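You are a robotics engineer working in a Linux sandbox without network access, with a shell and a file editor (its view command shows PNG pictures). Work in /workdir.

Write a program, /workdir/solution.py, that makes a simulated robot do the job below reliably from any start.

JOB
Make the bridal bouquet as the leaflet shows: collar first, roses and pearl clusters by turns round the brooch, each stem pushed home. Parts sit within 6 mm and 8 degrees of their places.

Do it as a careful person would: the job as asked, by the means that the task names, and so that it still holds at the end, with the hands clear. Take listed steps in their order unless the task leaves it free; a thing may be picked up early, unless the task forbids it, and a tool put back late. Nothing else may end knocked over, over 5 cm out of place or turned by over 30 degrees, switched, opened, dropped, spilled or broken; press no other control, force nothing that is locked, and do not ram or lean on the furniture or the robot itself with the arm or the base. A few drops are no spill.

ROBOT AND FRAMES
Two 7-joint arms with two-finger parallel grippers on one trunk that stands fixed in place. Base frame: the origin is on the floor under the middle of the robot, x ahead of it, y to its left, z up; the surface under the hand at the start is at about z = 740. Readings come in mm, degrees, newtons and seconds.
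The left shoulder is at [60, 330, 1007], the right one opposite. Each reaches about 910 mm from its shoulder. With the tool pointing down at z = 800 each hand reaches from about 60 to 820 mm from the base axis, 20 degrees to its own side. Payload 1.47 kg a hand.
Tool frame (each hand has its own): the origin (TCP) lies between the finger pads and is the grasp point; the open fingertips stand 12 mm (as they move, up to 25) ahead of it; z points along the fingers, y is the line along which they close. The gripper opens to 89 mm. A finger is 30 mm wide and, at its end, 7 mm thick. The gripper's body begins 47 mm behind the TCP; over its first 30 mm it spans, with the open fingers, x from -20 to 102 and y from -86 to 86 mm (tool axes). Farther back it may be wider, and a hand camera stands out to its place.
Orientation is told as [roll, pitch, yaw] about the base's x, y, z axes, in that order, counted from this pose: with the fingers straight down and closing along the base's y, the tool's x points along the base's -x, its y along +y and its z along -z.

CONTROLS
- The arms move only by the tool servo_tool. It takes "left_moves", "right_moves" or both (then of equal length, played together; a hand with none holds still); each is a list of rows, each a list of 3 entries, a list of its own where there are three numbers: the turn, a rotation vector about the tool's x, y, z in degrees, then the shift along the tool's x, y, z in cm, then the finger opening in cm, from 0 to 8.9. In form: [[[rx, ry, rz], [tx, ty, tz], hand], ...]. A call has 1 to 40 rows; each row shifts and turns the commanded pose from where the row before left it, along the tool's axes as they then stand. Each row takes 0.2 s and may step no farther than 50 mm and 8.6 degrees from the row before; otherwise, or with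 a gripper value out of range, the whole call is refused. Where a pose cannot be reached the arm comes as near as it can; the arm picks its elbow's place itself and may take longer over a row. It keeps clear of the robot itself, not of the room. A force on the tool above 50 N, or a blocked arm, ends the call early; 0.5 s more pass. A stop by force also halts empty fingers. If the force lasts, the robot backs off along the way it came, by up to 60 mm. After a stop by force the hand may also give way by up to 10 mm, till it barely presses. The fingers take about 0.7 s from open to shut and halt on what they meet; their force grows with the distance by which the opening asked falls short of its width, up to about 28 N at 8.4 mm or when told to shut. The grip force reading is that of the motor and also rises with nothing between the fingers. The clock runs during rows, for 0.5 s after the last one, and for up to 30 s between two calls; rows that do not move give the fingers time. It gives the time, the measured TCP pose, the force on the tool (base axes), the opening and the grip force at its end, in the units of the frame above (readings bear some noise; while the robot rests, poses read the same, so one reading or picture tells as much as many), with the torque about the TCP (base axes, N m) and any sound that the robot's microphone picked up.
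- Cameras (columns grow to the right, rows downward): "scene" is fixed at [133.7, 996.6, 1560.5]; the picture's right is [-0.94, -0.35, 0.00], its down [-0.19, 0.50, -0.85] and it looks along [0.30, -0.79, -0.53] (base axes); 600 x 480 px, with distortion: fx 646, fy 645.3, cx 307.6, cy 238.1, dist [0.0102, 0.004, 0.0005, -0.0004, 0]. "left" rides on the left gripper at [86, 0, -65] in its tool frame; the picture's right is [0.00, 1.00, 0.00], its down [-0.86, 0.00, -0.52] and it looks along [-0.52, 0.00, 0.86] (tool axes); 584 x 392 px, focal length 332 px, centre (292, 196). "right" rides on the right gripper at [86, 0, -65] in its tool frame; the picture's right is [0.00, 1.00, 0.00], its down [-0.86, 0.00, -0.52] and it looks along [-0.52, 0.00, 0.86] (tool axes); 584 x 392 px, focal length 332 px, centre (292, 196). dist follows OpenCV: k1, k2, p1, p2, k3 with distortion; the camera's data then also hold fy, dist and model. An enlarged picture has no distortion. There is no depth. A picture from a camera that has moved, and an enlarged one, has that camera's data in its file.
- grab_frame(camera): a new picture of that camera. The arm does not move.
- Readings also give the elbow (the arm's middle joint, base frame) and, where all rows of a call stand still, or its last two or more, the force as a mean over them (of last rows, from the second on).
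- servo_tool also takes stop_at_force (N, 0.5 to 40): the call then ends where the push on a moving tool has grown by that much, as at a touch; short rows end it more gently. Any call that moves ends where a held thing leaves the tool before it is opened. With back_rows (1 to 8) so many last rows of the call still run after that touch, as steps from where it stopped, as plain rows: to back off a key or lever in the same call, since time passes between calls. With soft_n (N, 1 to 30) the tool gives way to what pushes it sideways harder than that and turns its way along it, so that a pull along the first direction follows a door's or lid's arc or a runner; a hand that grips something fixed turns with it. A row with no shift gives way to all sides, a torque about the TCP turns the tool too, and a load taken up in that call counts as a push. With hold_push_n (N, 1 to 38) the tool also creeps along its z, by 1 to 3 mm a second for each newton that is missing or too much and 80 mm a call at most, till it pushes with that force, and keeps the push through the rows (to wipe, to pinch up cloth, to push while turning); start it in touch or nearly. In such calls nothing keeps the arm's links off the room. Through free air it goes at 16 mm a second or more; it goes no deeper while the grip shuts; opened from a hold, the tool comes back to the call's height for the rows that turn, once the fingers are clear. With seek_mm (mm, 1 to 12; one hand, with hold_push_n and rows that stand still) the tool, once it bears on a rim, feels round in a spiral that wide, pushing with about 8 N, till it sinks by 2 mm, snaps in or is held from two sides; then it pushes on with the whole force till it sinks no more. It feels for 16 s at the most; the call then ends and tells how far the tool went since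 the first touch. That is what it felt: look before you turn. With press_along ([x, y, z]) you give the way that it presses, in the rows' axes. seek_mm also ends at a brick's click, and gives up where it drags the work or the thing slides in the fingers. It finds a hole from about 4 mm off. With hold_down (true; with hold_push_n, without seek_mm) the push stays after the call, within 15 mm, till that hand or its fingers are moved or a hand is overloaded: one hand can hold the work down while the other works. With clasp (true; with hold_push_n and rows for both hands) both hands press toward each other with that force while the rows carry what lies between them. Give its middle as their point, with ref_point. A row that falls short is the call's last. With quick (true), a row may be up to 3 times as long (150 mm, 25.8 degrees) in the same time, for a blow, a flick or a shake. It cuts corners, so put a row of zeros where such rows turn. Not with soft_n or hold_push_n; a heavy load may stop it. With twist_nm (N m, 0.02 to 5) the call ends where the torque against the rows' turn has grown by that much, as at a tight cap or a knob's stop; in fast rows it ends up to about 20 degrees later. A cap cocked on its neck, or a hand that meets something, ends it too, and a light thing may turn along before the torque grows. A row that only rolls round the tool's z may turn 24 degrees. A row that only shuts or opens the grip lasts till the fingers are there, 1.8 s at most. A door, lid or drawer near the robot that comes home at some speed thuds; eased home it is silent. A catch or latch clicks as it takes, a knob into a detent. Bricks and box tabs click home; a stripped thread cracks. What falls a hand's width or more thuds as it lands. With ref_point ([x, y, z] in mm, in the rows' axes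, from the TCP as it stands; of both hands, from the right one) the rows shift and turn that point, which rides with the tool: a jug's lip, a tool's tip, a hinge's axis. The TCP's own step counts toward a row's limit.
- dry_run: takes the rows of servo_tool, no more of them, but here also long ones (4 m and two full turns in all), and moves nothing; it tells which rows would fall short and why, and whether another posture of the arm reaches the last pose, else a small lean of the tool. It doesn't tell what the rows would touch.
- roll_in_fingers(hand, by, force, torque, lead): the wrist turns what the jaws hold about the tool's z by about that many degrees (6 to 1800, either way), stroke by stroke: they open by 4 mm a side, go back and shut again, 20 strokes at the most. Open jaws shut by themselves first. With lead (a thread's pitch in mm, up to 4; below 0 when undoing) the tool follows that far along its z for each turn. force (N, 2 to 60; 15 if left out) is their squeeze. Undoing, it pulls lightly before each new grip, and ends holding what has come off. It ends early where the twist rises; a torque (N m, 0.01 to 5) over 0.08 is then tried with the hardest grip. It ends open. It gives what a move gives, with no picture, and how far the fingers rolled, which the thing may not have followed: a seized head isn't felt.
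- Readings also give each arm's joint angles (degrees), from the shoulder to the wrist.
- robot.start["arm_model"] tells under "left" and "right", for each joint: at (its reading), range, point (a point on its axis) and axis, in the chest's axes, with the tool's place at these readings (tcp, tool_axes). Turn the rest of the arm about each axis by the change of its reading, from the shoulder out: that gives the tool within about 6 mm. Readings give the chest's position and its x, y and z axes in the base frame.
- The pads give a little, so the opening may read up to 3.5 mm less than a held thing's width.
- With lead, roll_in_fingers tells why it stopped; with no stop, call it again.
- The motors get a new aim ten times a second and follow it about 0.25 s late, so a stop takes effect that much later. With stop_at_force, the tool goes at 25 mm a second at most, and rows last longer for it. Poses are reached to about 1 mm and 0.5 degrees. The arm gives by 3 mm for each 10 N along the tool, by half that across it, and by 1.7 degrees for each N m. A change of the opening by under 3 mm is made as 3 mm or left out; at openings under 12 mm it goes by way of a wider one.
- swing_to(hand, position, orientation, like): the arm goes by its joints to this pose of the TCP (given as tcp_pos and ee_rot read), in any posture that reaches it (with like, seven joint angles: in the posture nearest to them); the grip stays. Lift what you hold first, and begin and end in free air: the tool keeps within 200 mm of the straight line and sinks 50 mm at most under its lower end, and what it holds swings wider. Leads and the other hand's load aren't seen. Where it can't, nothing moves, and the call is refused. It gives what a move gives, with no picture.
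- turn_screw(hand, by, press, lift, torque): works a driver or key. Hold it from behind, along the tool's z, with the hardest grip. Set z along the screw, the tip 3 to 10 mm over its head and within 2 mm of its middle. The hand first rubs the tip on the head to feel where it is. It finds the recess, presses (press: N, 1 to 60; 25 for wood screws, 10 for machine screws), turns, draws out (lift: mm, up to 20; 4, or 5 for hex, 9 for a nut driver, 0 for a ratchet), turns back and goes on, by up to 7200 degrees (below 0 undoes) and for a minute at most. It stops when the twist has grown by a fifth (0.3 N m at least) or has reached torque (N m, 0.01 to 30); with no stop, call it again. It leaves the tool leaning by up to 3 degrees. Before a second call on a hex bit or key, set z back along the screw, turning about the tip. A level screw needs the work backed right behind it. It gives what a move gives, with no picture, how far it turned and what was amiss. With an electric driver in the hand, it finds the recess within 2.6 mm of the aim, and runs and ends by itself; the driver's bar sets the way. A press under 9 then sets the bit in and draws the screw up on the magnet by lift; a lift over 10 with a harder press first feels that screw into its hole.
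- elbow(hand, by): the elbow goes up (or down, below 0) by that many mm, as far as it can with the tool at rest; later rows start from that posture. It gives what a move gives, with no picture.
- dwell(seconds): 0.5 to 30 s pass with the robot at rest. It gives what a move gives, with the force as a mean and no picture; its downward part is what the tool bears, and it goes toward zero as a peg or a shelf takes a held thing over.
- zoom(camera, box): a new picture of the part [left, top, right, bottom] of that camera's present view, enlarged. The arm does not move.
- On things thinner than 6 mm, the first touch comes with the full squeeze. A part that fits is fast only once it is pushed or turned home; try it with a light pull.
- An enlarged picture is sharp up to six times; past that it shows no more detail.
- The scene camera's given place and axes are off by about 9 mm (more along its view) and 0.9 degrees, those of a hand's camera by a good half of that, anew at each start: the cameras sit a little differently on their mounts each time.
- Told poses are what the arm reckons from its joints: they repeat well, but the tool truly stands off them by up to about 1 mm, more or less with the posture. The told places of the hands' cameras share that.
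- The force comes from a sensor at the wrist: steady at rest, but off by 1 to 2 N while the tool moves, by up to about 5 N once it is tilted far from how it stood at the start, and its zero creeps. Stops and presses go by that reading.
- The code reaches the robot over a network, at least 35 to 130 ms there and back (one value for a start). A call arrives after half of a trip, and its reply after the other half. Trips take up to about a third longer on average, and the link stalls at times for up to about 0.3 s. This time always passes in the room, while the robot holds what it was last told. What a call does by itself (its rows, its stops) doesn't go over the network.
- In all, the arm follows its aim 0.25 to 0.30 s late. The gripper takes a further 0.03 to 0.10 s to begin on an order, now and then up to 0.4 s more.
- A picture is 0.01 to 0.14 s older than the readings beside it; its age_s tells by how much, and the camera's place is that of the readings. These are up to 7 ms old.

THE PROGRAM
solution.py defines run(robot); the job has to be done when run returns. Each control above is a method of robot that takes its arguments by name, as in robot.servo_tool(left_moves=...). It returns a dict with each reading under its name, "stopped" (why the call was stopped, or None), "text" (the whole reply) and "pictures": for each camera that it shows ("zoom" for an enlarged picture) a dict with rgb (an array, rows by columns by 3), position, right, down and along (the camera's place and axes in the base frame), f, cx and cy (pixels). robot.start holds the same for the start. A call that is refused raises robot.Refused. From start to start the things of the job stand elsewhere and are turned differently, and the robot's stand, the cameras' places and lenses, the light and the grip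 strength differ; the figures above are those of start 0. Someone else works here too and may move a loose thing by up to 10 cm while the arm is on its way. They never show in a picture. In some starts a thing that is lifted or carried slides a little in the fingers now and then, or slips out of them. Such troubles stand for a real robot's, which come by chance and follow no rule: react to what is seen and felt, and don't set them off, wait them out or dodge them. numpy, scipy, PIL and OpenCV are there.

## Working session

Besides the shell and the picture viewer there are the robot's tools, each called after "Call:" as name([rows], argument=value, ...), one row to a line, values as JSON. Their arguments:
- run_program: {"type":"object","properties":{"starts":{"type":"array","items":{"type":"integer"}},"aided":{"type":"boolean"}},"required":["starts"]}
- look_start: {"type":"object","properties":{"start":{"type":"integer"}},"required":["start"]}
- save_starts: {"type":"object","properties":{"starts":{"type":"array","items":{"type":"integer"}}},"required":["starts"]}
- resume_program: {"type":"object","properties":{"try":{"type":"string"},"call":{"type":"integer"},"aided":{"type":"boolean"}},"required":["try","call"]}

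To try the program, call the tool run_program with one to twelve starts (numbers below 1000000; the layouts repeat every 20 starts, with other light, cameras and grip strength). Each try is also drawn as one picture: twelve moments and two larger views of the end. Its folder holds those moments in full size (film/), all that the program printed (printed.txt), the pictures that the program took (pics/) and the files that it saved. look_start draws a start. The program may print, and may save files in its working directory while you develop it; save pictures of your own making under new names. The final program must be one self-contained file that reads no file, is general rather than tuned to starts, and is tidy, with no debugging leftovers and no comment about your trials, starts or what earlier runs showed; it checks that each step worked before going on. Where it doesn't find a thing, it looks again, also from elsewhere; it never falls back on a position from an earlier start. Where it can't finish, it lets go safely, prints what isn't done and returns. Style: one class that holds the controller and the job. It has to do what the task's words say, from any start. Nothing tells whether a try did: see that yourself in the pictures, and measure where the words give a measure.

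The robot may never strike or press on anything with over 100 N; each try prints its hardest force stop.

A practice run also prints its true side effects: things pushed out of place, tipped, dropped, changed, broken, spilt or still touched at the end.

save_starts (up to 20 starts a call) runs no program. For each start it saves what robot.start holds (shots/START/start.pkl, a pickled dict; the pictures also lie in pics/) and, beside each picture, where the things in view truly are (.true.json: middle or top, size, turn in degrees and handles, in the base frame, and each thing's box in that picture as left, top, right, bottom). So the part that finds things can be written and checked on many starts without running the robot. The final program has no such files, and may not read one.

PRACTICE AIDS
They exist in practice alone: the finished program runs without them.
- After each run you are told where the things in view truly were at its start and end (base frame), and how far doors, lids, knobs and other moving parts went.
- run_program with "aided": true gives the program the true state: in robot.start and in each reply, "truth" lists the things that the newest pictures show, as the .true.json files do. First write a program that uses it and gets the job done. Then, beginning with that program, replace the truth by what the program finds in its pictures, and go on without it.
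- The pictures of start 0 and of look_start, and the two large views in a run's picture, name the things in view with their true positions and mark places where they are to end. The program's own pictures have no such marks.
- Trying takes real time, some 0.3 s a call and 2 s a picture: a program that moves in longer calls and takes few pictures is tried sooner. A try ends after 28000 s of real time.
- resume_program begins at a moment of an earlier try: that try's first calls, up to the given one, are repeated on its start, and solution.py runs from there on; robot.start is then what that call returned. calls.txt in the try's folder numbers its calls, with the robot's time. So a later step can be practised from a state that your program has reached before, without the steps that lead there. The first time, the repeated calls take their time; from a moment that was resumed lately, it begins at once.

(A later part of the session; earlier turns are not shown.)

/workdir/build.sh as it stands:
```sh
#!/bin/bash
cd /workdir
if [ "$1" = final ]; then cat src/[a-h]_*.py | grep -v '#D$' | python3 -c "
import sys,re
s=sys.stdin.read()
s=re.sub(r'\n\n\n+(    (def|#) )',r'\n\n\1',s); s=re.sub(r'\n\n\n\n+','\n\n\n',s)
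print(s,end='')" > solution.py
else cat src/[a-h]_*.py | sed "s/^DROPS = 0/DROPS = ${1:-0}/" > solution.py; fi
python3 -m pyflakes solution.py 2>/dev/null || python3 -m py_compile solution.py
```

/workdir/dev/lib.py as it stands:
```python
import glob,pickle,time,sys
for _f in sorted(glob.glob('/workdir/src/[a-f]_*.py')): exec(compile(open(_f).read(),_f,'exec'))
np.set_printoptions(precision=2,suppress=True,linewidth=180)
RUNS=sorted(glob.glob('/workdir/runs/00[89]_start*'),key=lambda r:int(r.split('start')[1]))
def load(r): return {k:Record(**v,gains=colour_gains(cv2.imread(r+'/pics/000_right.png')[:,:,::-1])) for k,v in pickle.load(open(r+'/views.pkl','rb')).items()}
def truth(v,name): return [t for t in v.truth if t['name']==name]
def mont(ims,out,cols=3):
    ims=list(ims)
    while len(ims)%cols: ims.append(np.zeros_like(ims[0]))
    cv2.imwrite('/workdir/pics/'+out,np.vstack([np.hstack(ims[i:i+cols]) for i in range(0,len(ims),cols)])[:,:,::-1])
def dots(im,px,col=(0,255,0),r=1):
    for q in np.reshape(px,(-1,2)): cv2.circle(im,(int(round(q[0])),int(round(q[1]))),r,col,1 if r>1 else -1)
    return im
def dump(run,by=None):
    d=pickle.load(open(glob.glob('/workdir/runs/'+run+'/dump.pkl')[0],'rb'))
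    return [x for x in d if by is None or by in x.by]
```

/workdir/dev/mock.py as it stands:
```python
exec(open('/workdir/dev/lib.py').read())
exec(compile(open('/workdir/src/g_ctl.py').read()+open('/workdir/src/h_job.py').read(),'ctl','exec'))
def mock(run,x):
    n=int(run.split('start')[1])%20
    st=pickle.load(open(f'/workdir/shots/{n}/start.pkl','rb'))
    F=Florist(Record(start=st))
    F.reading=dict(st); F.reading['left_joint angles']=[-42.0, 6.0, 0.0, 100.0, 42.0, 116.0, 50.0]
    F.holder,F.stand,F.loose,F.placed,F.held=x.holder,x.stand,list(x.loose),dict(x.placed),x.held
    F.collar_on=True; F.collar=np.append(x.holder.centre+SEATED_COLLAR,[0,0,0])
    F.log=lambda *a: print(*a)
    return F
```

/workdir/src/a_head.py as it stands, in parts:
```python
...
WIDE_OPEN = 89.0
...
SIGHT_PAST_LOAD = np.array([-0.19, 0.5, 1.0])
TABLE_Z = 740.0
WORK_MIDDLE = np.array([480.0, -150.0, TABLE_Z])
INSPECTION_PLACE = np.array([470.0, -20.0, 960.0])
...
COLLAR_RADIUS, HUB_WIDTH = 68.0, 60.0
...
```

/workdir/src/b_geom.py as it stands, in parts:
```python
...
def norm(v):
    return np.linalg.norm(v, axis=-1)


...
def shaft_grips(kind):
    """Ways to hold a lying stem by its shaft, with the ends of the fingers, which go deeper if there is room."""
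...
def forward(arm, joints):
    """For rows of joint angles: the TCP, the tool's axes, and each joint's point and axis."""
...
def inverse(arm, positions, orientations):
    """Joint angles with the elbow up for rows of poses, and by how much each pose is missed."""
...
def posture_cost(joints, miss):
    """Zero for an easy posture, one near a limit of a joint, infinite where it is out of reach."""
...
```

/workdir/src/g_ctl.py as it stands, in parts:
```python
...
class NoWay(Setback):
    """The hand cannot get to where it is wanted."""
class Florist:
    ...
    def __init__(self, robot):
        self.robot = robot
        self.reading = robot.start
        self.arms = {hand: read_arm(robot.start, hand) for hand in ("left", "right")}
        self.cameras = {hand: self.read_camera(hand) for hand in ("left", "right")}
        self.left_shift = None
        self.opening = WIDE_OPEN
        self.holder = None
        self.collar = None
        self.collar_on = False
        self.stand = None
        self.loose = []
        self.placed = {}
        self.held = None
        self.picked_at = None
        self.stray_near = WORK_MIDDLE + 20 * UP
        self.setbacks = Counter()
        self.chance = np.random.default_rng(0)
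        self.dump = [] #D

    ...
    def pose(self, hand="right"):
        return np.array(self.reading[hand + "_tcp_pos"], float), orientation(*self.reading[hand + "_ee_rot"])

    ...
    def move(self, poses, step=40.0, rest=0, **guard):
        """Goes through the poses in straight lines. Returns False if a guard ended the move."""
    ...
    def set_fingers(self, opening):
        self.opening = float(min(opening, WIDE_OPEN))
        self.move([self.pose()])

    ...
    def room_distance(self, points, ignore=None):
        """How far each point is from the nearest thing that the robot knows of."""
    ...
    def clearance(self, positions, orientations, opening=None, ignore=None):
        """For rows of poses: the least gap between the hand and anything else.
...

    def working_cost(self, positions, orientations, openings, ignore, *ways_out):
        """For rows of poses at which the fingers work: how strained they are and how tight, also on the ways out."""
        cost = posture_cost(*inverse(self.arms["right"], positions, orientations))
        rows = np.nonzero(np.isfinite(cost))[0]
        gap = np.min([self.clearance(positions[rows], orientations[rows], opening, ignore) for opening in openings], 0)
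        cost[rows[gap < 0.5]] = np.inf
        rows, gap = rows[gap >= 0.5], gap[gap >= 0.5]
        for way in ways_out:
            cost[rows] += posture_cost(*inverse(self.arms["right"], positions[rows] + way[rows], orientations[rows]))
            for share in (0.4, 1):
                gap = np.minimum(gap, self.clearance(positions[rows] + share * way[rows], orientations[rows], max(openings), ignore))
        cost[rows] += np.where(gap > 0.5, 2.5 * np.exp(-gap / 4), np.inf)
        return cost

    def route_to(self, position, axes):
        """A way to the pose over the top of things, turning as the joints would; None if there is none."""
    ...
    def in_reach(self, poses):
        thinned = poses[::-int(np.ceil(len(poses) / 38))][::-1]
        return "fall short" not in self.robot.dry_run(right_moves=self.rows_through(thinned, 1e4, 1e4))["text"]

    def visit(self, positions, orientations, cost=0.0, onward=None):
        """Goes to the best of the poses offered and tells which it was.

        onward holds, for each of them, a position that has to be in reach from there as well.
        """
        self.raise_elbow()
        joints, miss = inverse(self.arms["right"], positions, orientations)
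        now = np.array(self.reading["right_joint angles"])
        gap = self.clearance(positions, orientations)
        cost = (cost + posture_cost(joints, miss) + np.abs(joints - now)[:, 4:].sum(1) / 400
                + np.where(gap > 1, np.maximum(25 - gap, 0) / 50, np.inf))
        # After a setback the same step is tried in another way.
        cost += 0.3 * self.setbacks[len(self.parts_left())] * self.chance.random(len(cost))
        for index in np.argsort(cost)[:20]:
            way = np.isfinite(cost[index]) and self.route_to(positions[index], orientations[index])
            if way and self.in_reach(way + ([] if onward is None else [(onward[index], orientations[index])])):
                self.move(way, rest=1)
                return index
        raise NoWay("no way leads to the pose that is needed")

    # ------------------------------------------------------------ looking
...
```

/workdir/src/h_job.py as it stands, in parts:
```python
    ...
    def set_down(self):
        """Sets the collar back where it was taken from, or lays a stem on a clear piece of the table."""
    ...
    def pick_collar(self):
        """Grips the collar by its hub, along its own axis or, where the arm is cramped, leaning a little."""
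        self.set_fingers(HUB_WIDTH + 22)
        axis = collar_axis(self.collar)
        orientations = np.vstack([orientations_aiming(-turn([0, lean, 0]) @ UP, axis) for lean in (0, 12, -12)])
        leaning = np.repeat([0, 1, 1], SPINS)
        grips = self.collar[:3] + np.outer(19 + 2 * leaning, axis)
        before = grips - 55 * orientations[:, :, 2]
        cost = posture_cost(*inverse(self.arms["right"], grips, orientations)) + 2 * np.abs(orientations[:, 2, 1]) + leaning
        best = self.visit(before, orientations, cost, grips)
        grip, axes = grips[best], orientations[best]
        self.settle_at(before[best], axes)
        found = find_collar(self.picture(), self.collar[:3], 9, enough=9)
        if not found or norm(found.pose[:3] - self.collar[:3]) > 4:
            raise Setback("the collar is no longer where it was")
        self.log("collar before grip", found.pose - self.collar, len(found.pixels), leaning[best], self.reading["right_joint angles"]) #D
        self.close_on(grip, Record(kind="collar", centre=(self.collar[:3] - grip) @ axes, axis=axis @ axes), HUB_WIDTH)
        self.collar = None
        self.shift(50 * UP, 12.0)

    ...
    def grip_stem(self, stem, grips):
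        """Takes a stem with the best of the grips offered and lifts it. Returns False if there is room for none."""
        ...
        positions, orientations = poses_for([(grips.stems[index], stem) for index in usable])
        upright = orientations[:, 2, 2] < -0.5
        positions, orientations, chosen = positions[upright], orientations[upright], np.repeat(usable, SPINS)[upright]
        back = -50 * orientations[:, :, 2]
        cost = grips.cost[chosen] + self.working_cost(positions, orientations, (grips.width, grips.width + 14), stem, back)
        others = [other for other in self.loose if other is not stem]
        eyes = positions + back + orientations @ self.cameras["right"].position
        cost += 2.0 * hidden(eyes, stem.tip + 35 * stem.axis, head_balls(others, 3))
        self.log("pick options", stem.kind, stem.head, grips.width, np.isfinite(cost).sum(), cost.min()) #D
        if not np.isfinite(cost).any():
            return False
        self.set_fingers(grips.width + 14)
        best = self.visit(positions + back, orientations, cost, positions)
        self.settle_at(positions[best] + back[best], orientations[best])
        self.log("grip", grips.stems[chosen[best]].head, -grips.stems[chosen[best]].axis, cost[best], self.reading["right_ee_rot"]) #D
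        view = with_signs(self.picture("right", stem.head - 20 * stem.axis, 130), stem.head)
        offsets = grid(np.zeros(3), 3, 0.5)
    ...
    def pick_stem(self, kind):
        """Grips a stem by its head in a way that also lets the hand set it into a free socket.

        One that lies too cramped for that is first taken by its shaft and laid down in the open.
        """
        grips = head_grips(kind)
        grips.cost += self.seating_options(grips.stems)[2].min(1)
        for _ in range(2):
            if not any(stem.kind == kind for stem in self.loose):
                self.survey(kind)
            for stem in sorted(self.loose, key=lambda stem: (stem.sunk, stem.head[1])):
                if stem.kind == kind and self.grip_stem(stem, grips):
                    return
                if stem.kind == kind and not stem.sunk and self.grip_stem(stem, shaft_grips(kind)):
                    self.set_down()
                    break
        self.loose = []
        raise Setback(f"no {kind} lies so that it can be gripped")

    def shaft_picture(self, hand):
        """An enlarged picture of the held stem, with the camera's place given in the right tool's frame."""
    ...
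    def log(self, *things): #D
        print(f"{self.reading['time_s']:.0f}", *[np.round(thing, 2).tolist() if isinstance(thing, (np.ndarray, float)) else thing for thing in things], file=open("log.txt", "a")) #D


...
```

View /workdir/runs/020_start4/film.png

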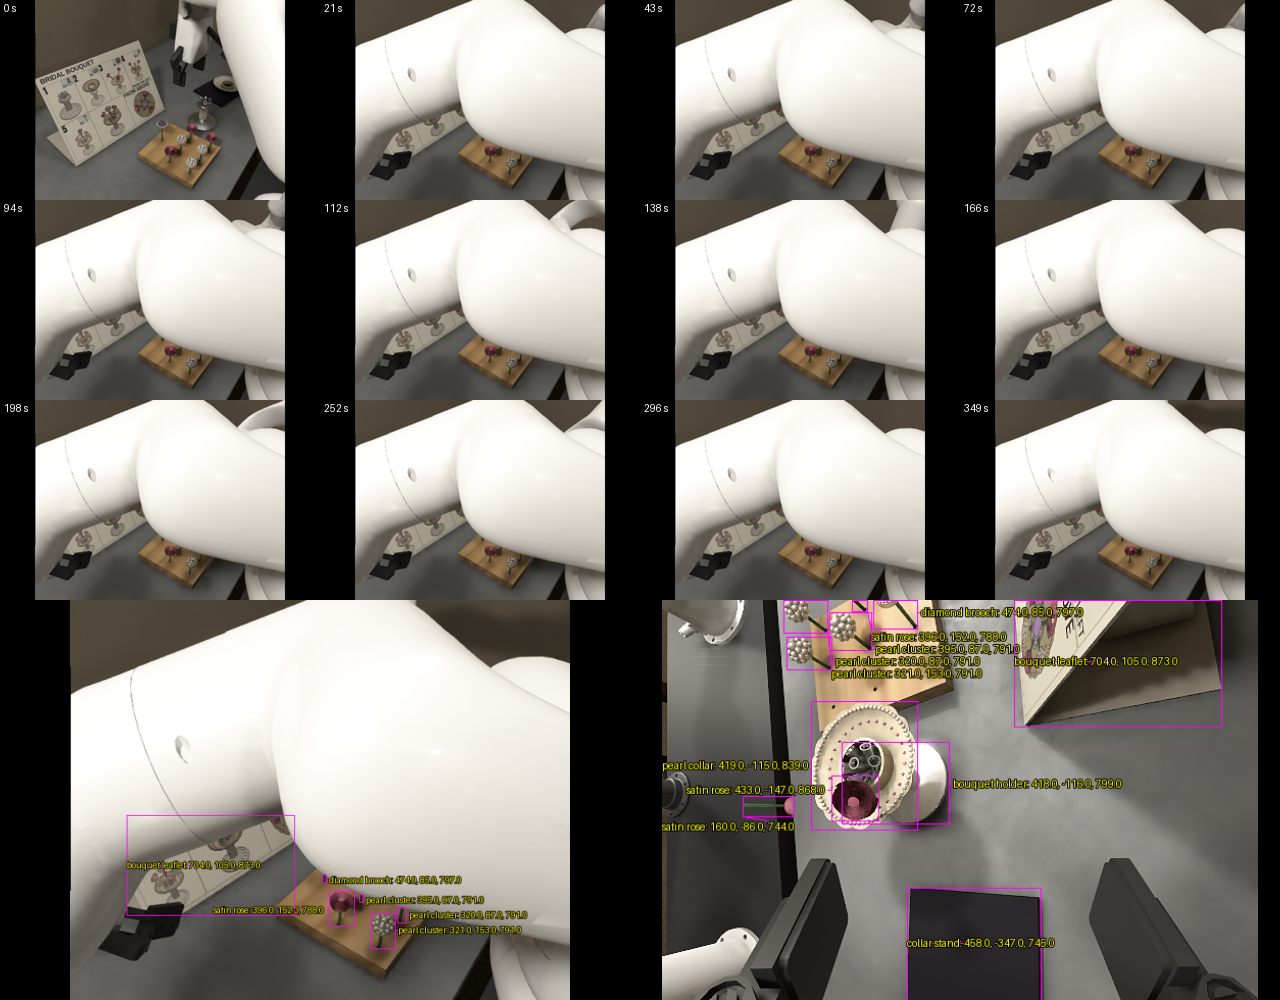

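```bash
cd /workdir && for d in runs/0{12,13,14,15,16,17,18,19,20}_start*; do f=$d/log.txt; [ -f $f ] || continue; n=$(grep -c "slid in\|do not agree" $f); c=$(grep -c "SETBACK collar.*\(slipped\|left the tool\)" $f); t=$(grep -c "TEST DROP collar" $f); h=$(grep "held collar" $f | head -1 | cut -d' ' -f4-9); echo "$d slides=$n collarloss=$((c-t)) $h"; done
```

```text
runs/015_start0 slides=0 collarloss=0 [-0.45, 0.02, 19.83] [-0.0, 0.0, -1.0]
runs/015_start14 slides=0 collarloss=0 [0.85, 0.28, 19.22] [0.0, 0.01, -1.0]
runs/015_start15 slides=1 collarloss=0 [-0.72, 0.25, 19.2] [-0.0, 0.0, -1.0]
runs/015_start16 slides=1 collarloss=0 [-0.18, 0.13, 18.24] [-0.0, -0.0, -1.0]
runs/015_start7 slides=0 collarloss=0 [0.05, 0.08, 18.9] [0.0, -0.0, -1.0]
runs/016_start0 slides=0 collarloss=0 [0.49, 0.09, 19.36] [-0.0, 0.0, -1.0]
runs/016_start14 slides=0 collarloss=0 [1.07, -0.01, 18.28] [0.0, -0.0, -1.0]
runs/016_start15 slides=0 collarloss=0 [-0.64, 0.42, 19.07] [-0.0, 0.0, -1.0]
runs/016_start7 slides=0 collarloss=0 [0.21, 0.12, 18.78] [-0.01, -0.0, -1.0]
runs/017_start1 slides=4 collarloss=0 [-0.14, 0.32, 19.11] [-0.0, 0.01, -1.0]
runs/017_start2 slides=0 collarloss=0 [0.24, -0.01, 18.12] [0.0, -0.0, -1.0]
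runs/017_start20 slides=3 collarloss=1 [-1.09, 0.24, 18.51] [-0.0, 0.01, -1.0]
runs/017_start3 slides=0 collarloss=0 [0.62, 0.18, 18.81] [-0.0, -0.0, -1.0]
runs/017_start5 slides=0 collarloss=0 [0.42, -0.05, 18.97] [0.0, -0.0, -1.0]
runs/017_start6 slides=0 collarloss=0 [1.67, 0.1, 19.28] [0.01, 0.01, -1.0]
runs/017_start8 slides=0 collarloss=0 [-0.65, 0.52, 19.04] [-0.0, 0.01, -1.0]
runs/017_start9 slides=0 collarloss=0 
runs/018_start10 slides=0 collarloss=0 [0.16, 0.15, 18.75] [0.0, 0.0, -1.0]
runs/018_start11 slides=0 collarloss=0 [-0.03, 0.17, 18.68] [-0.01, 0.01, -1.0]
runs/018_start13 slides=0 collarloss=0 [0.01, 0.13, 19.16] [0.0, -0.0, -1.0]
runs/018_start3 slides=2 collarloss=0 [-0.31, 0.35, 19.09] [-0.01, -0.0, -1.0]
runs/018_start5 slides=1 collarloss=0 [0.43, -0.23, 18.34] [-0.01, -0.0, -1.0]
runs/018_start6 slides=4 collarloss=0 [0.41, 0.07, 19.05] [0.01, 0.0, -1.0]
runs/018_start8 slides=7 collarloss=0 [0.54, 0.28, 19.4] [-0.01, 0.01, -1.0]
runs/018_start9 slides=0 collarloss=0 [-0.11, -0.43, 19.42] [0.01, 0.0, -1.0]
runs/019_start1 slides=0 collarloss=1 
runs/019_start17 slides=0 collarloss=0 [-0.65, -0.56, 18.93] [-0.0, -0.0, -1.0]
runs/019_start18 slides=0 collarloss=0 [-0.08, -0.04, 18.65] [0.01, 0.0, -1.0]
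runs/019_start19 slides=0 collarloss=0 [0.54, -0.42, 18.72] [0.01, -0.01, -1.0]
runs/019_start6 slides=0 collarloss=0 [0.06, -0.03, 19.08] [0.0, -0.0, -1.0]
runs/019_start8 slides=0 collarloss=0 [-0.43, 0.33, 18.47] [-0.0, 0.01, -1.0]
runs/020_start10 slides=0 collarloss=0 [0.34, -0.04, 19.41] [0.01, 0.01, -1.0]
runs/020_start2 slides=0 collarloss=0 [0.58, -0.15, 19.15] [0.01, 0.0, -1.0]
runs/020_start3 slides=0 collarloss=0 [-0.14, 0.36, 18.71] [-0.0, -0.0, -1.0]
runs/020_start4 slides=0 collarloss=0 [-0.09, 0.09, 19.17] [0.01, 0.0, -1.0]
runs/020_start5 slides=0 collarloss=0 [0.33, -0.14, 18.43] [-0.0, 0.0, -1.0]
runs/020_start9 slides=1 collarloss=1 [-0.84, -0.35, 21.34] [0.01, -0.01, -1.0]
```

```bash
cd /workdir && ls shots | sort -n | tr '\n' ' '; python3 - <<'E'
import json,glob,pickle,numpy as np
for n in range(20):
    fs=glob.glob(f'shots/{n}/pics/*scene*.true.json')
    t=json.load(open(fs[0]))
    t=t if isinstance(t,list) else t.get('things',t)
    print(n,[(x['name'][6:10],[int(v) for v in x.get('middle',x.get('top'))]) for x in t if 'rose' in x['name'] or 'pearl collar'==x['name']])
st=pickle.load(open('shots/0/start.pkl','rb'))
m=st['arm_model']['right']
for k in m: print(k,np.round(m[k],2).tolist())
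E
grep -h "  stem" runs/01[5-9]_start*/log.txt | grep -v "\[0.0, 0.0, 1.0\]" | wc -l; for d in runs/01[5-9]_start*; do echo $d $(grep -h "  stem" $d/log.txt | grep -v "\[0.0, 0.0, 1.0\]" | head -1); done | grep stem
```

```text
0 1 2 3 4 5 6 7 8 9 10 11 12 13 14 15 16 17 18 19 18
runs/015_start0 82 stem rose [510.44, 44.83, 763.49] [-0.74, -0.65, -0.17] 0.92
runs/015_start14 95 stem rose [504.65, -104.23, 759.88] [0.87, -0.46, -0.2] 0.55
runs/015_start15 89 stem rose [389.13, 44.35, 756.91] [-0.97, 0.09, 0.22] 0.99
runs/015_start16 86 stem rose [476.47, -68.7, 763.46] [0.79, 0.53, 0.31] 0.43
runs/015_start7 86 stem rose [443.95, -67.7, 757.59] [-0.04, -0.96, -0.26] 0.6
runs/016_start0 86 stem rose [510.93, 44.77, 762.95] [-0.74, -0.65, -0.17] 0.93
runs/016_start14 95 stem rose [504.11, -104.24, 760.05] [0.86, -0.46, -0.2] 0.53
runs/016_start15 91 stem rose [389.5, 43.96, 756.41] [-0.97, 0.08, 0.22] 0.99
runs/016_start7 90 stem rose [444.01, -67.19, 757.39] [-0.03, -0.96, -0.28] 0.59
runs/017_start20 145 stem rose [508.31, 45.28, 763.87] [-0.75, -0.64, -0.15] 0.87
runs/018_start8 618 stem rose [645.82, -244.15, 807.34] [-0.78, 0.59, 0.21] 0.59Traceback (most recent call last):
  File "<stdin>", line 6, in <module>
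TypeError: 'NoneType' object is not iterable
```

```bash
cd /workdir && python3 - <<'E'
import json,glob,pickle,numpy as np
for n in range(20):
    fs=glob.glob(f'shots/{n}/pics/*scene*.true.json')
    t=json.load(open(fs[0]))
    if n==0: print(str(t)[:400])
    t=[v for v in t.values() if isinstance(v,list)][0] if isinstance(t,dict) else t
    try: print(n,[(x['name'][6:10],[int(v) for v in x.get('middle',x.get('top'))]) for x in t if 'rose' in x['name']])
    except Exception as e: print(n,e)
st=pickle.load(open('shots/0/start.pkl','rb'))
m=st['arm_model']['right']
for k in m: print(k,np.round(m[k],2).tolist())
E
```

```text
{'time_s': 0.0, 'things': [{'name': 'bouquet holder', 'centre': [565.0, -83.0, 799.0], 'size': [110.0, 110.0, 118.0], 'yaw': -168.0, 'tilt': 0, 'foot_top_z': [740.0, 858.0], 'box': [275, 219, 326, 283]}, {'name': 'pearl collar', 'centre': [513.0, -366.0, 761.0], 'size': [133.0, 136.0, 22.0], 'yaw': 55.0, 'tilt': 0, 'foot_top_z': [750.0, 772.0], 'box': [335, 188, 391, 215]}, {'name': 'satin rose', 
0 'NoneType' object is not iterable
1 'NoneType' object is not iterable
2 'NoneType' object is not iterable
3 'NoneType' object is not iterable
4 'NoneType' object is not iterable
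5 'NoneType' object is not iterable
6 'NoneType' object is not iterable
7 'NoneType' object is not iterable
8 'NoneType' object is not iterable
9 'NoneType' object is not iterable
10 'NoneType' object is not iterable
11 'NoneType' object is not iterable
12 'NoneType' object is not iterable
13 'NoneType' object is not iterable
14 'NoneType' object is not iterable
15 'NoneType' object is not iterable
16 'NoneType' object is not iterable
17 'NoneType' object is not iterable
18 'NoneType' object is not iterable
19 'NoneType' object is not iterable
at [26.45, -2.86, 5.04, 111.24, 0.25, 71.62, -148.66]
range [[-175.0, 175.0], [-116.0, 118.0], [-175.0, 175.0], [-3.0, 181.0], [-175.0, 175.0], [-95.0, 178.0], [-175.0, 175.0]]
point [[60.0, -330.0, 0.0], [60.0, -330.0, 0.0], [46.9, -336.5, 292.6], [91.6, -309.1, 295.2], [389.7, -126.7, 260.7], [389.7, -126.7, 260.7], [454.5, -87.1, 163.7]]
axis [[0.0, 0.0, 1.0], [-0.45, 0.9, 0.0], [-0.04, -0.02, 1.0], [-0.52, 0.85, -0.0], [0.81, 0.49, -0.32], [-0.52, 0.85, -0.0], [-0.0, -0.0, -1.0]]Traceback (most recent call last):
  File "<stdin>", line 11, in <module>
    return _wrapfunc(a, 'round', decimals=decimals, out=out)
    return _wrapit(obj, method, *args, **kwds)
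    result = getattr(arr, method)(*args, **kwds)
numpy._core._exceptions._UFuncOutputCastingError: Cannot cast ufunc 'multiply' output from dtype('float64') to dtype('bool') with casting rule 'same_kind'
```

```bash
cd /workdir && python3 - <<'E'
import json,glob,pickle,numpy as np
for n in range(20):
    fs=glob.glob(f'shots/{n}/pics/*scene*.true.json')
    t=json.load(open(fs[0]))['things']
    print(n,[([int(v) for v in x['centre']],x['tilt']) for x in t if 'rose' in x['name'] and x['tilt']>5])
st=pickle.load(open('shots/0/start.pkl','rb'))
m=st['arm_model']['right']
print(m.keys(), m['tcp'])
E
```

```text
0 [([533, 64, 766], 104)]
1 []
2 []
3 []
4 []
5 []
6 []
7 [([444, -35, 767], 106)]
8 []
9 []
10 []
11 []
12 [([302, 7, 751], 77)]
13 []
14 [([477, -88, 765], 101)]
15 [([420, 42, 751], 77)]
16 [([457, -88, 751], 77)]
17 []
18 []
19 []
dict_keys(['at', 'range', 'point', 'axis', 'slides', 'tcp', 'tool_axes']) [454.5, -87.2, 13.9]
```

View /workdir/runs/020_start5/film.png

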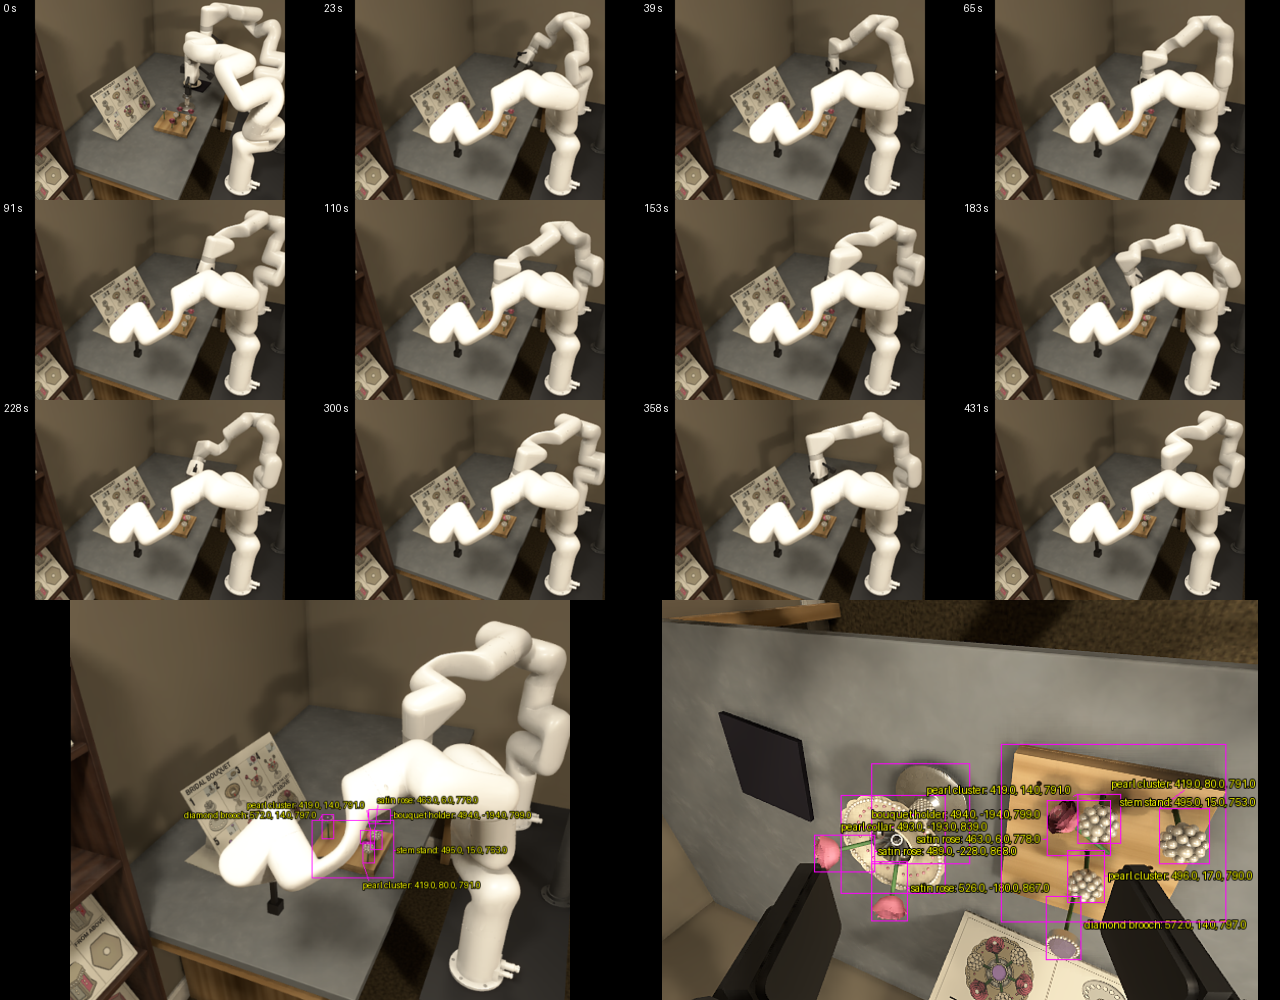

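```bash
cd /workdir && awk '$2>315 && $2<330' runs/020_start9/calls.txt; cat > solution.py <<'E'
def run(robot):
    print(robot.start["text"][:900])
    for c in ("scene","left","right"): robot.grab_frame(camera=c)
E
```

```text
253 317.4 s servo_tool
254 318.5 s servo_tool
255 318.6 s zoom
256 322.1 s servo_tool
257 323.1 s servo_tool
258 324.2 s servo_tool
259 325.7 s servo_tool
260 328.1 s servo_tool
261 329.6 s elbow
262 329.9 s dry_run
```

Call:
resume_program(try="020_start9", call=259, aided=true)

```text
start 9: the program ran to its end; ended at 326 s after 3 calls; force stops 0; side effects: none; picture: runs/021_start9/film.png
truly, at the start (base frame, mm): bouquet holder middle [375.0, -50.0, 799.0], turned -4.0 degrees; pearl collar middle [319.0, -260.0, 761.0], turned 56.0 degrees; satin rose middle [425.0, 242.0, 788.0], turned -109.0 degrees; pearl cluster middle [333.0, 205.0, 791.0], turned -109.0 degrees; satin rose middle [384.0, 120.0, 788.0], turned -109.0 degrees; pearl cluster middle [405.0, 182.0, 791.0], turned -109.0 degrees; satin rose middle [312.0, 144.0, 788.0], turned -109.0 degrees; pearl cluster middle [355.0, 268.0, 791.0], turned -109.0 degrees; diamond brooch middle [478.0, 156.0, 797.0], turned -109.0 degrees; stem stand middle [406.0, 181.0, 753.0], turned -109.0 degrees; bouquet leaflet middle [691.0, 189.0, 873.0], turned -88.0 degrees; collar stand middle [363.0, -270.0, 745.0], turned -69.0 degrees
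truly, at the end (base frame, mm): bouquet holder middle [375.0, -50.0, 799.0], turned -4.0 degrees; pearl collar middle [376.0, -49.0, 839.0], turned 89.0 degrees; satin rose middle [425.0, 242.0, 788.0], turned -109.0 degrees; pearl cluster middle [333.0, 205.0, 791.0], turned -109.0 degrees; satin rose middle [409.0, -54.0, 867.0], turned 128.0 degrees; pearl cluster middle [405.0, 182.0, 791.0], turned -109.0 degrees; satin rose middle [566.0, 205.0, 752.0], turned 154.0 degrees; pearl cluster middle [355.0, 268.0, 791.0], turned -109.0 degrees; diamond brooch middle [474.0, 159.0, 797.0], turned -109.0 degrees; bouquet leaflet middle [691.0, 189.0, 873.0], turned -88.0 degrees; stem stand middle [406.0, 181.0, 753.0], turned -109.0 degrees
time_s: 325.7
left_tcp_pos: [439.9, 460.2, 1059.9]
left_ee_rot: [0.1, -54.9, -90.0]
left_wrist_force: [0.0, 0.5, -0.8]
left_ft_torque: [-0.12, 0.02, 0.03]
left_gripper_width: 88.7
left_gripper_force: 0.0
left_joint angles: [-31.7, 8.6, -12.2, 101.5, 40.4, 110.0, 45.6]
left_elbow: [134.1, 389.0, 1289.0]
right_tcp_pos: [560.7, 166.4, 774.5]
right_ee_rot: [8.4, 40.1, -84.4]
right_wrist_force: [-0.3, -1.0, -0.2]
right_ft_torque: [0.17, -0.02, -0.01]
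right_gripper_width: 52.1
right_gripper_force: 0.0
right_joint angles: [15.9, 52.0, 31.9, 94.1, 29.8, 12.8, -89.4]
right_elbow: [301.1, -232.1, 1152.0]
right joints allow a turn about the tool's z of: [280.0, -150.0]
the right forearm leant on something, up to 51 N
chest position: [0.0, 0.2, 1007.0]
chest axes: [[1.0, 0.0, -0.0001], [0.0, 1.0, -0.0001], [0.0001, 0.0001, 1.0]]
hardest press of base, trunk or arm so far: 50 N
stops so far: 1
stoppe
```

```bash
cd /workdir && ls runs/021_start9/pics; python3 - <<'E'
import cv2,glob,numpy as np
fs=sorted(glob.glob('runs/021_start9/pics/*.png'))[-3:]
ims=[cv2.resize(cv2.imread(f),(600,480 if 'scene' in f else 403)) for f in fs]
ims=[np.vstack([i,np.zeros((480-len(i),600,3),np.uint8)]) for i in ims]
cv2.imwrite('pics/t.png',np.hstack(ims))
E
```

```text
294_scene.json
294_scene.png
295_left.json
295_left.png
296_right.json
296_right.png
```

View /workdir/pics/t.png

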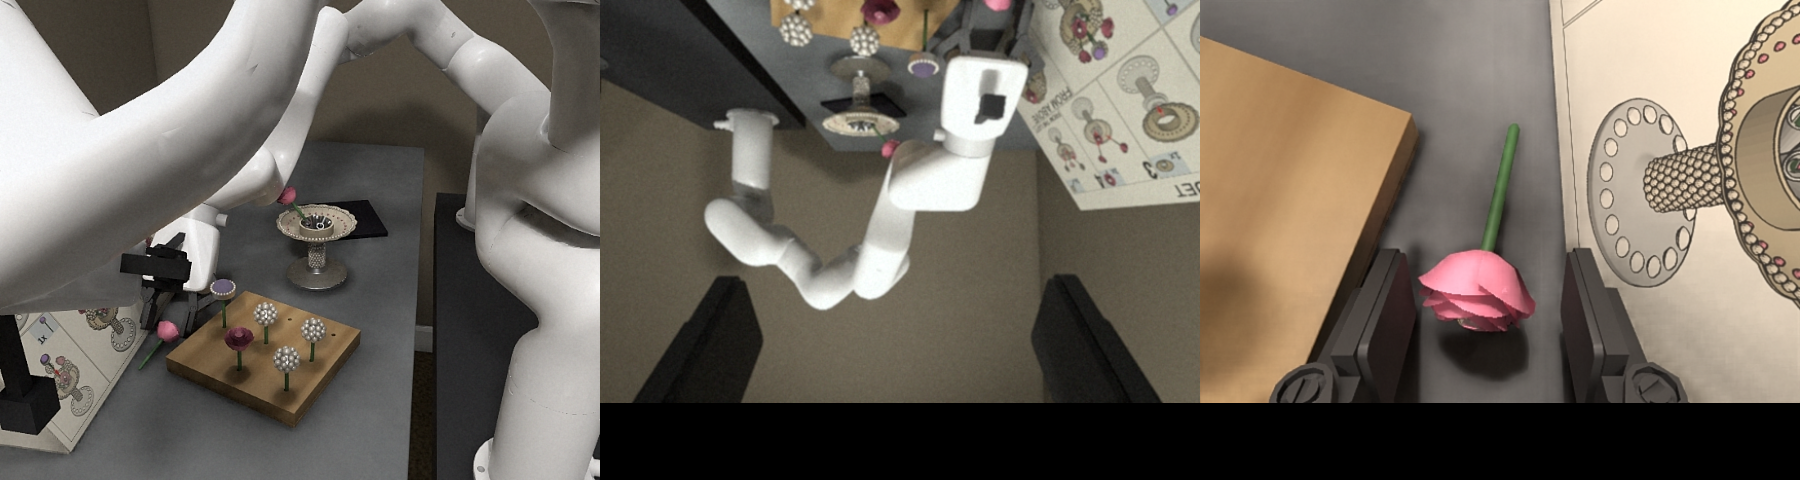

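```bash
cd /workdir && cat > dev/t31.py <<'E'
exec(open('/workdir/dev/mock.py').read())
d=dump('020_start9')
x=[x for x in d if x.time<320][-1]
F=mock('020_start9',x)
j=np.array([[15.9, 52.0, 31.9, 94.1, 29.8, 12.8, -89.4]])
tcp,tool,P,A=forward(F.arms['right'],j)
print(tcp,P[0],A[0])
h=list(F.placed.values())[0].head; print('head',h)
w=P[0,4]; print('rel',(h-w)@A[0,4],(h-w)@A[0,5],(h-w)@np.cross(A[0,4],A[0,5]),norm(h-w))
j2,m=inverse(F.arms['right'],tcp,tool); print(j2,m)
tcp,tool,P,A=forward(F.arms['right'],j2)
w=P[0,4]; print('rel',(h-w)@A[0,4],(h-w)@A[0,5],(h-w)@np.cross(A[0,4],A[0,5]),norm(h-w))
E
python3 dev/t31.py
```

```text
[[561.49 166.04 774.89]] [[  60.13 -329.88 1007.  ]
 [  60.13 -329.88 1007.  ]
 [ 282.14 -266.49 1187.37]
 [ 300.98 -232.33 1152.25]
 [ 465.12    5.26  952.48]
 [ 465.12    5.26  952.48]
 [ 548.8    68.91  888.23]] [[ 0.    0.    1.  ]
 [-0.27  0.96  0.  ]
 [ 0.76  0.22  0.62]
 [-0.55  0.73  0.42]
 [ 0.3   0.63 -0.71]
 [-0.09  0.76  0.64]
 [ 0.08  0.65 -0.76]]
head [429.95 -54.49 891.48]
rel -5.155239979339349 -81.6942223670006 -42.74112396794229 92.3437447611713
[[  41.13   47.2     0.     89.58   69.6    27.48 -110.92]] [0.]
rel 1.8367115923650195 -119.60526273697015 -6.095816755823452 119.77449644003492
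```

```bash
cd /workdir && cp -r src src_bak_020 && python3 - <<'E'
import re
def sub(f,a,b):
    s=open(f).read(); assert s.count(a)==1,(f,a,s.count(a)); open(f,'w').write(s.replace(a,b))
g='src/g_ctl.py'; h='src/h_job.py'
sub(g,'''    def working_cost(self, positions, orientations, openings, ignore, *ways_out):
        """For rows of poses at which the fingers work: how strained they are and how tight, also on the ways out."""
        cost = posture_cost(*inverse(self.arms["right"], positions, orientations))
''','''    def arm_cost(self, positions, orientations):
        """For rows of poses: how strained the arm is, infinite where its forearm has no room; and its joint angles."""
        joints, miss = inverse(self.arms["right"], positions, orientations)
        _, _, points, axes = forward(self.arms["right"], joints)
        gap = self.room_distance(points[:, 4:5] + FOREARM @ axes[:, 4:6]).min(1) - FOREARM_RADIUS
        return posture_cost(joints, miss) + np.where(gap > 0, 2 * np.exp(-gap / 15), np.inf), joints

    def working_cost(self, positions, orientations, openings, ignore, *ways_out):
        """For rows of poses at which the fingers work: how strained they are and how tight, also on the ways out."""
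        cost = self.arm_cost(positions, orientations)[0]
''')
sub(g,'''            cost[rows] += posture_cost(*inverse(self.arms["right"], positions[rows] + way[rows], orientations[rows]))
''','''            cost[rows] += self.arm_cost(positions[rows] + way[rows], orientations[rows])[0]
''')
sub(g,'''        joints, miss = inverse(self.arms["right"], positions, orientations)
        now = np.array(self.reading["right_joint angles"])
        gap = self.clearance(positions, orientations)
        cost = (cost + posture_cost(joints, miss) + np.abs(joints - now)[:, 4:].sum(1) / 400
                + np.where(gap > 1, np.maximum(25 - gap, 0) / 50, np.inf))
''','''        strain, joints = self.arm_cost(positions, orientations)
        turning = np.abs(joints - self.reading["right_joint angles"])[:, 4:].sum(1)
        gap = self.clearance(positions, orientations)
        cost = cost + strain + turning / 400 + np.where(gap > 1, np.maximum(25 - gap, 0) / 50, np.inf)
''')
sub(g,'''        for index in np.argsort(cost)[:20]:
            way = np.isfinite(cost[index]) and self.route_to(positions[index], orientations[index])
            if way and self.in_reach(way + ([] if onward is None else [(onward[index], orientations[index])])):
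                self.move(way, rest=1)
                return index
        raise NoWay("no way leads to the pose that is needed")
''','''        choices = [index for index in np.argsort(cost)[:20] if np.isfinite(cost[index])]
        while choices:
            for index in choices:
                way = self.route_to(positions[index], orientations[index])
                if way and self.in_reach(way + ([] if onward is None else [(onward[index], orientations[index])])):
                    self.way_back = way[::-1] + [self.pose()]
                    self.move(way, rest=1)
                    return index
            if not self.back_out():
                break
        raise NoWay("no way leads to the pose that is needed")

    def back_out(self):
        """Leaves a cramped place by the way the hand came, as far as the top of that way. Tells if it did."""
        way, self.way_back = self.way_back, []
        top = max((position[2] for position, _ in way), default=0) - 1
        if top < self.pose()[0][2] + 10:
            return False
        self.log("backing out") #D
        return self.move(way[:1 + max(step for step, pose in enumerate(way) if pose[0][2] > top)], rest=1)
''')
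sub(g,'''        self.opening = WIDE_OPEN
''','''        self.opening = WIDE_OPEN
        self.way_back = []
''')
sub('src/a_head.py','''TABLE_Z = 740.0
''','''# The forearm as balls, each so far from the wrist's centre along the fifth and the sixth joint's axis.
FOREARM, FOREARM_RADIUS = np.array([[0.0, 15], [0, -40], [-90, -40], [-180, -20]]), 50.0
TABLE_Z = 740.0
''')
sub(h,'''        cost = posture_cost(*inverse(self.arms["right"], grips, orientations)) + 2 * np.abs(orientations[:, 2, 1]) + leaning
''','''        cost = self.arm_cost(grips, orientations)[0] + 2 * np.abs(orientations[:, 2, 1]) + leaning
''')
sub(h,'np.isfinite(cost).sum(), cost.min()) #D','np.isfinite(cost).sum(), cost.min(initial=99)) #D')
E
grep -n "inverse(" src/*.py
```

```text
src/b_geom.py:176:def inverse(arm, positions, orientations):
src/g_ctl.py:157:        joints, miss = inverse(self.arms["right"], positions, orientations)
src/g_ctl.py:180:        joints, _ = inverse(self.arms["right"], ends, ends_axes)
```

```bash
cd /workdir && cat > dev/ed.py <<'E'
def sub(f,a,b):
    f={'a':'src/a_head.py','b':'src/b_geom.py','c':'src/c_vision.py','d':'src/d_collar.py','e':'src/e_holder.py','f':'src/f_stems.py','g':'src/g_ctl.py','h':'src/h_job.py'}[f]
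    s=open('/workdir/'+f).read(); assert s.count(a)==1,(f,a,s.count(a)); open('/workdir/'+f,'w').write(s.replace(a,b))
E
python3 - <<'E'
exec(open('/workdir/dev/ed.py').read())
sub('g','''        """Leaves a cramped place by the way the hand came, as far as the top of that way. Tells if it did."""
        way, self.way_back = self.way_back, []
        top = max((position[2] for position, _ in way), default=0) - 1
        if top < self.pose()[0][2] + 10:
            return False
        self.log("backing out") #D
        return self.move(way[:1 + max(step for step, pose in enumerate(way) if pose[0][2] > top)], rest=1)
''','''        """Leaves a cramped place by the way the hand came, as far as that is still clear. Tells if it did."""
        way, self.way_back = [self.pose()] + self.way_back, []
        gaps = self.clearance(*map(np.array, zip(*way)))
        steps = np.argmin(np.append(gaps > min(gaps[0] - 5, 10), False))
        self.log("backing out", steps, len(way)) #D
        return steps > 1 and self.move(way[:steps], rest=1)
''')
sub('h','self.set_fingers(HUB_WIDTH + 22)','self.set_fingers(HUB_WIDTH + 13)')
sub('h','np.outer(19 + 2 * leaning, axis)','np.outer(15.5 + 3 * leaning, axis)')
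sub('h','''                if stem.kind == kind and not stem.sunk and self.grip_stem(stem, shaft_grips(kind)):
                    self.set_down()
                    break
        self.loose = []
''','''                if stem.kind == kind and not stem.sunk and self.grip_stem(stem, shaft_grips(kind)):
                    self.set_down()
                    break
            else:
                self.make_room(stem for stem in self.loose if stem.kind == kind)
        self.loose = []
''') if 0 else None
E
./build.sh
```

```text
(no output)
```

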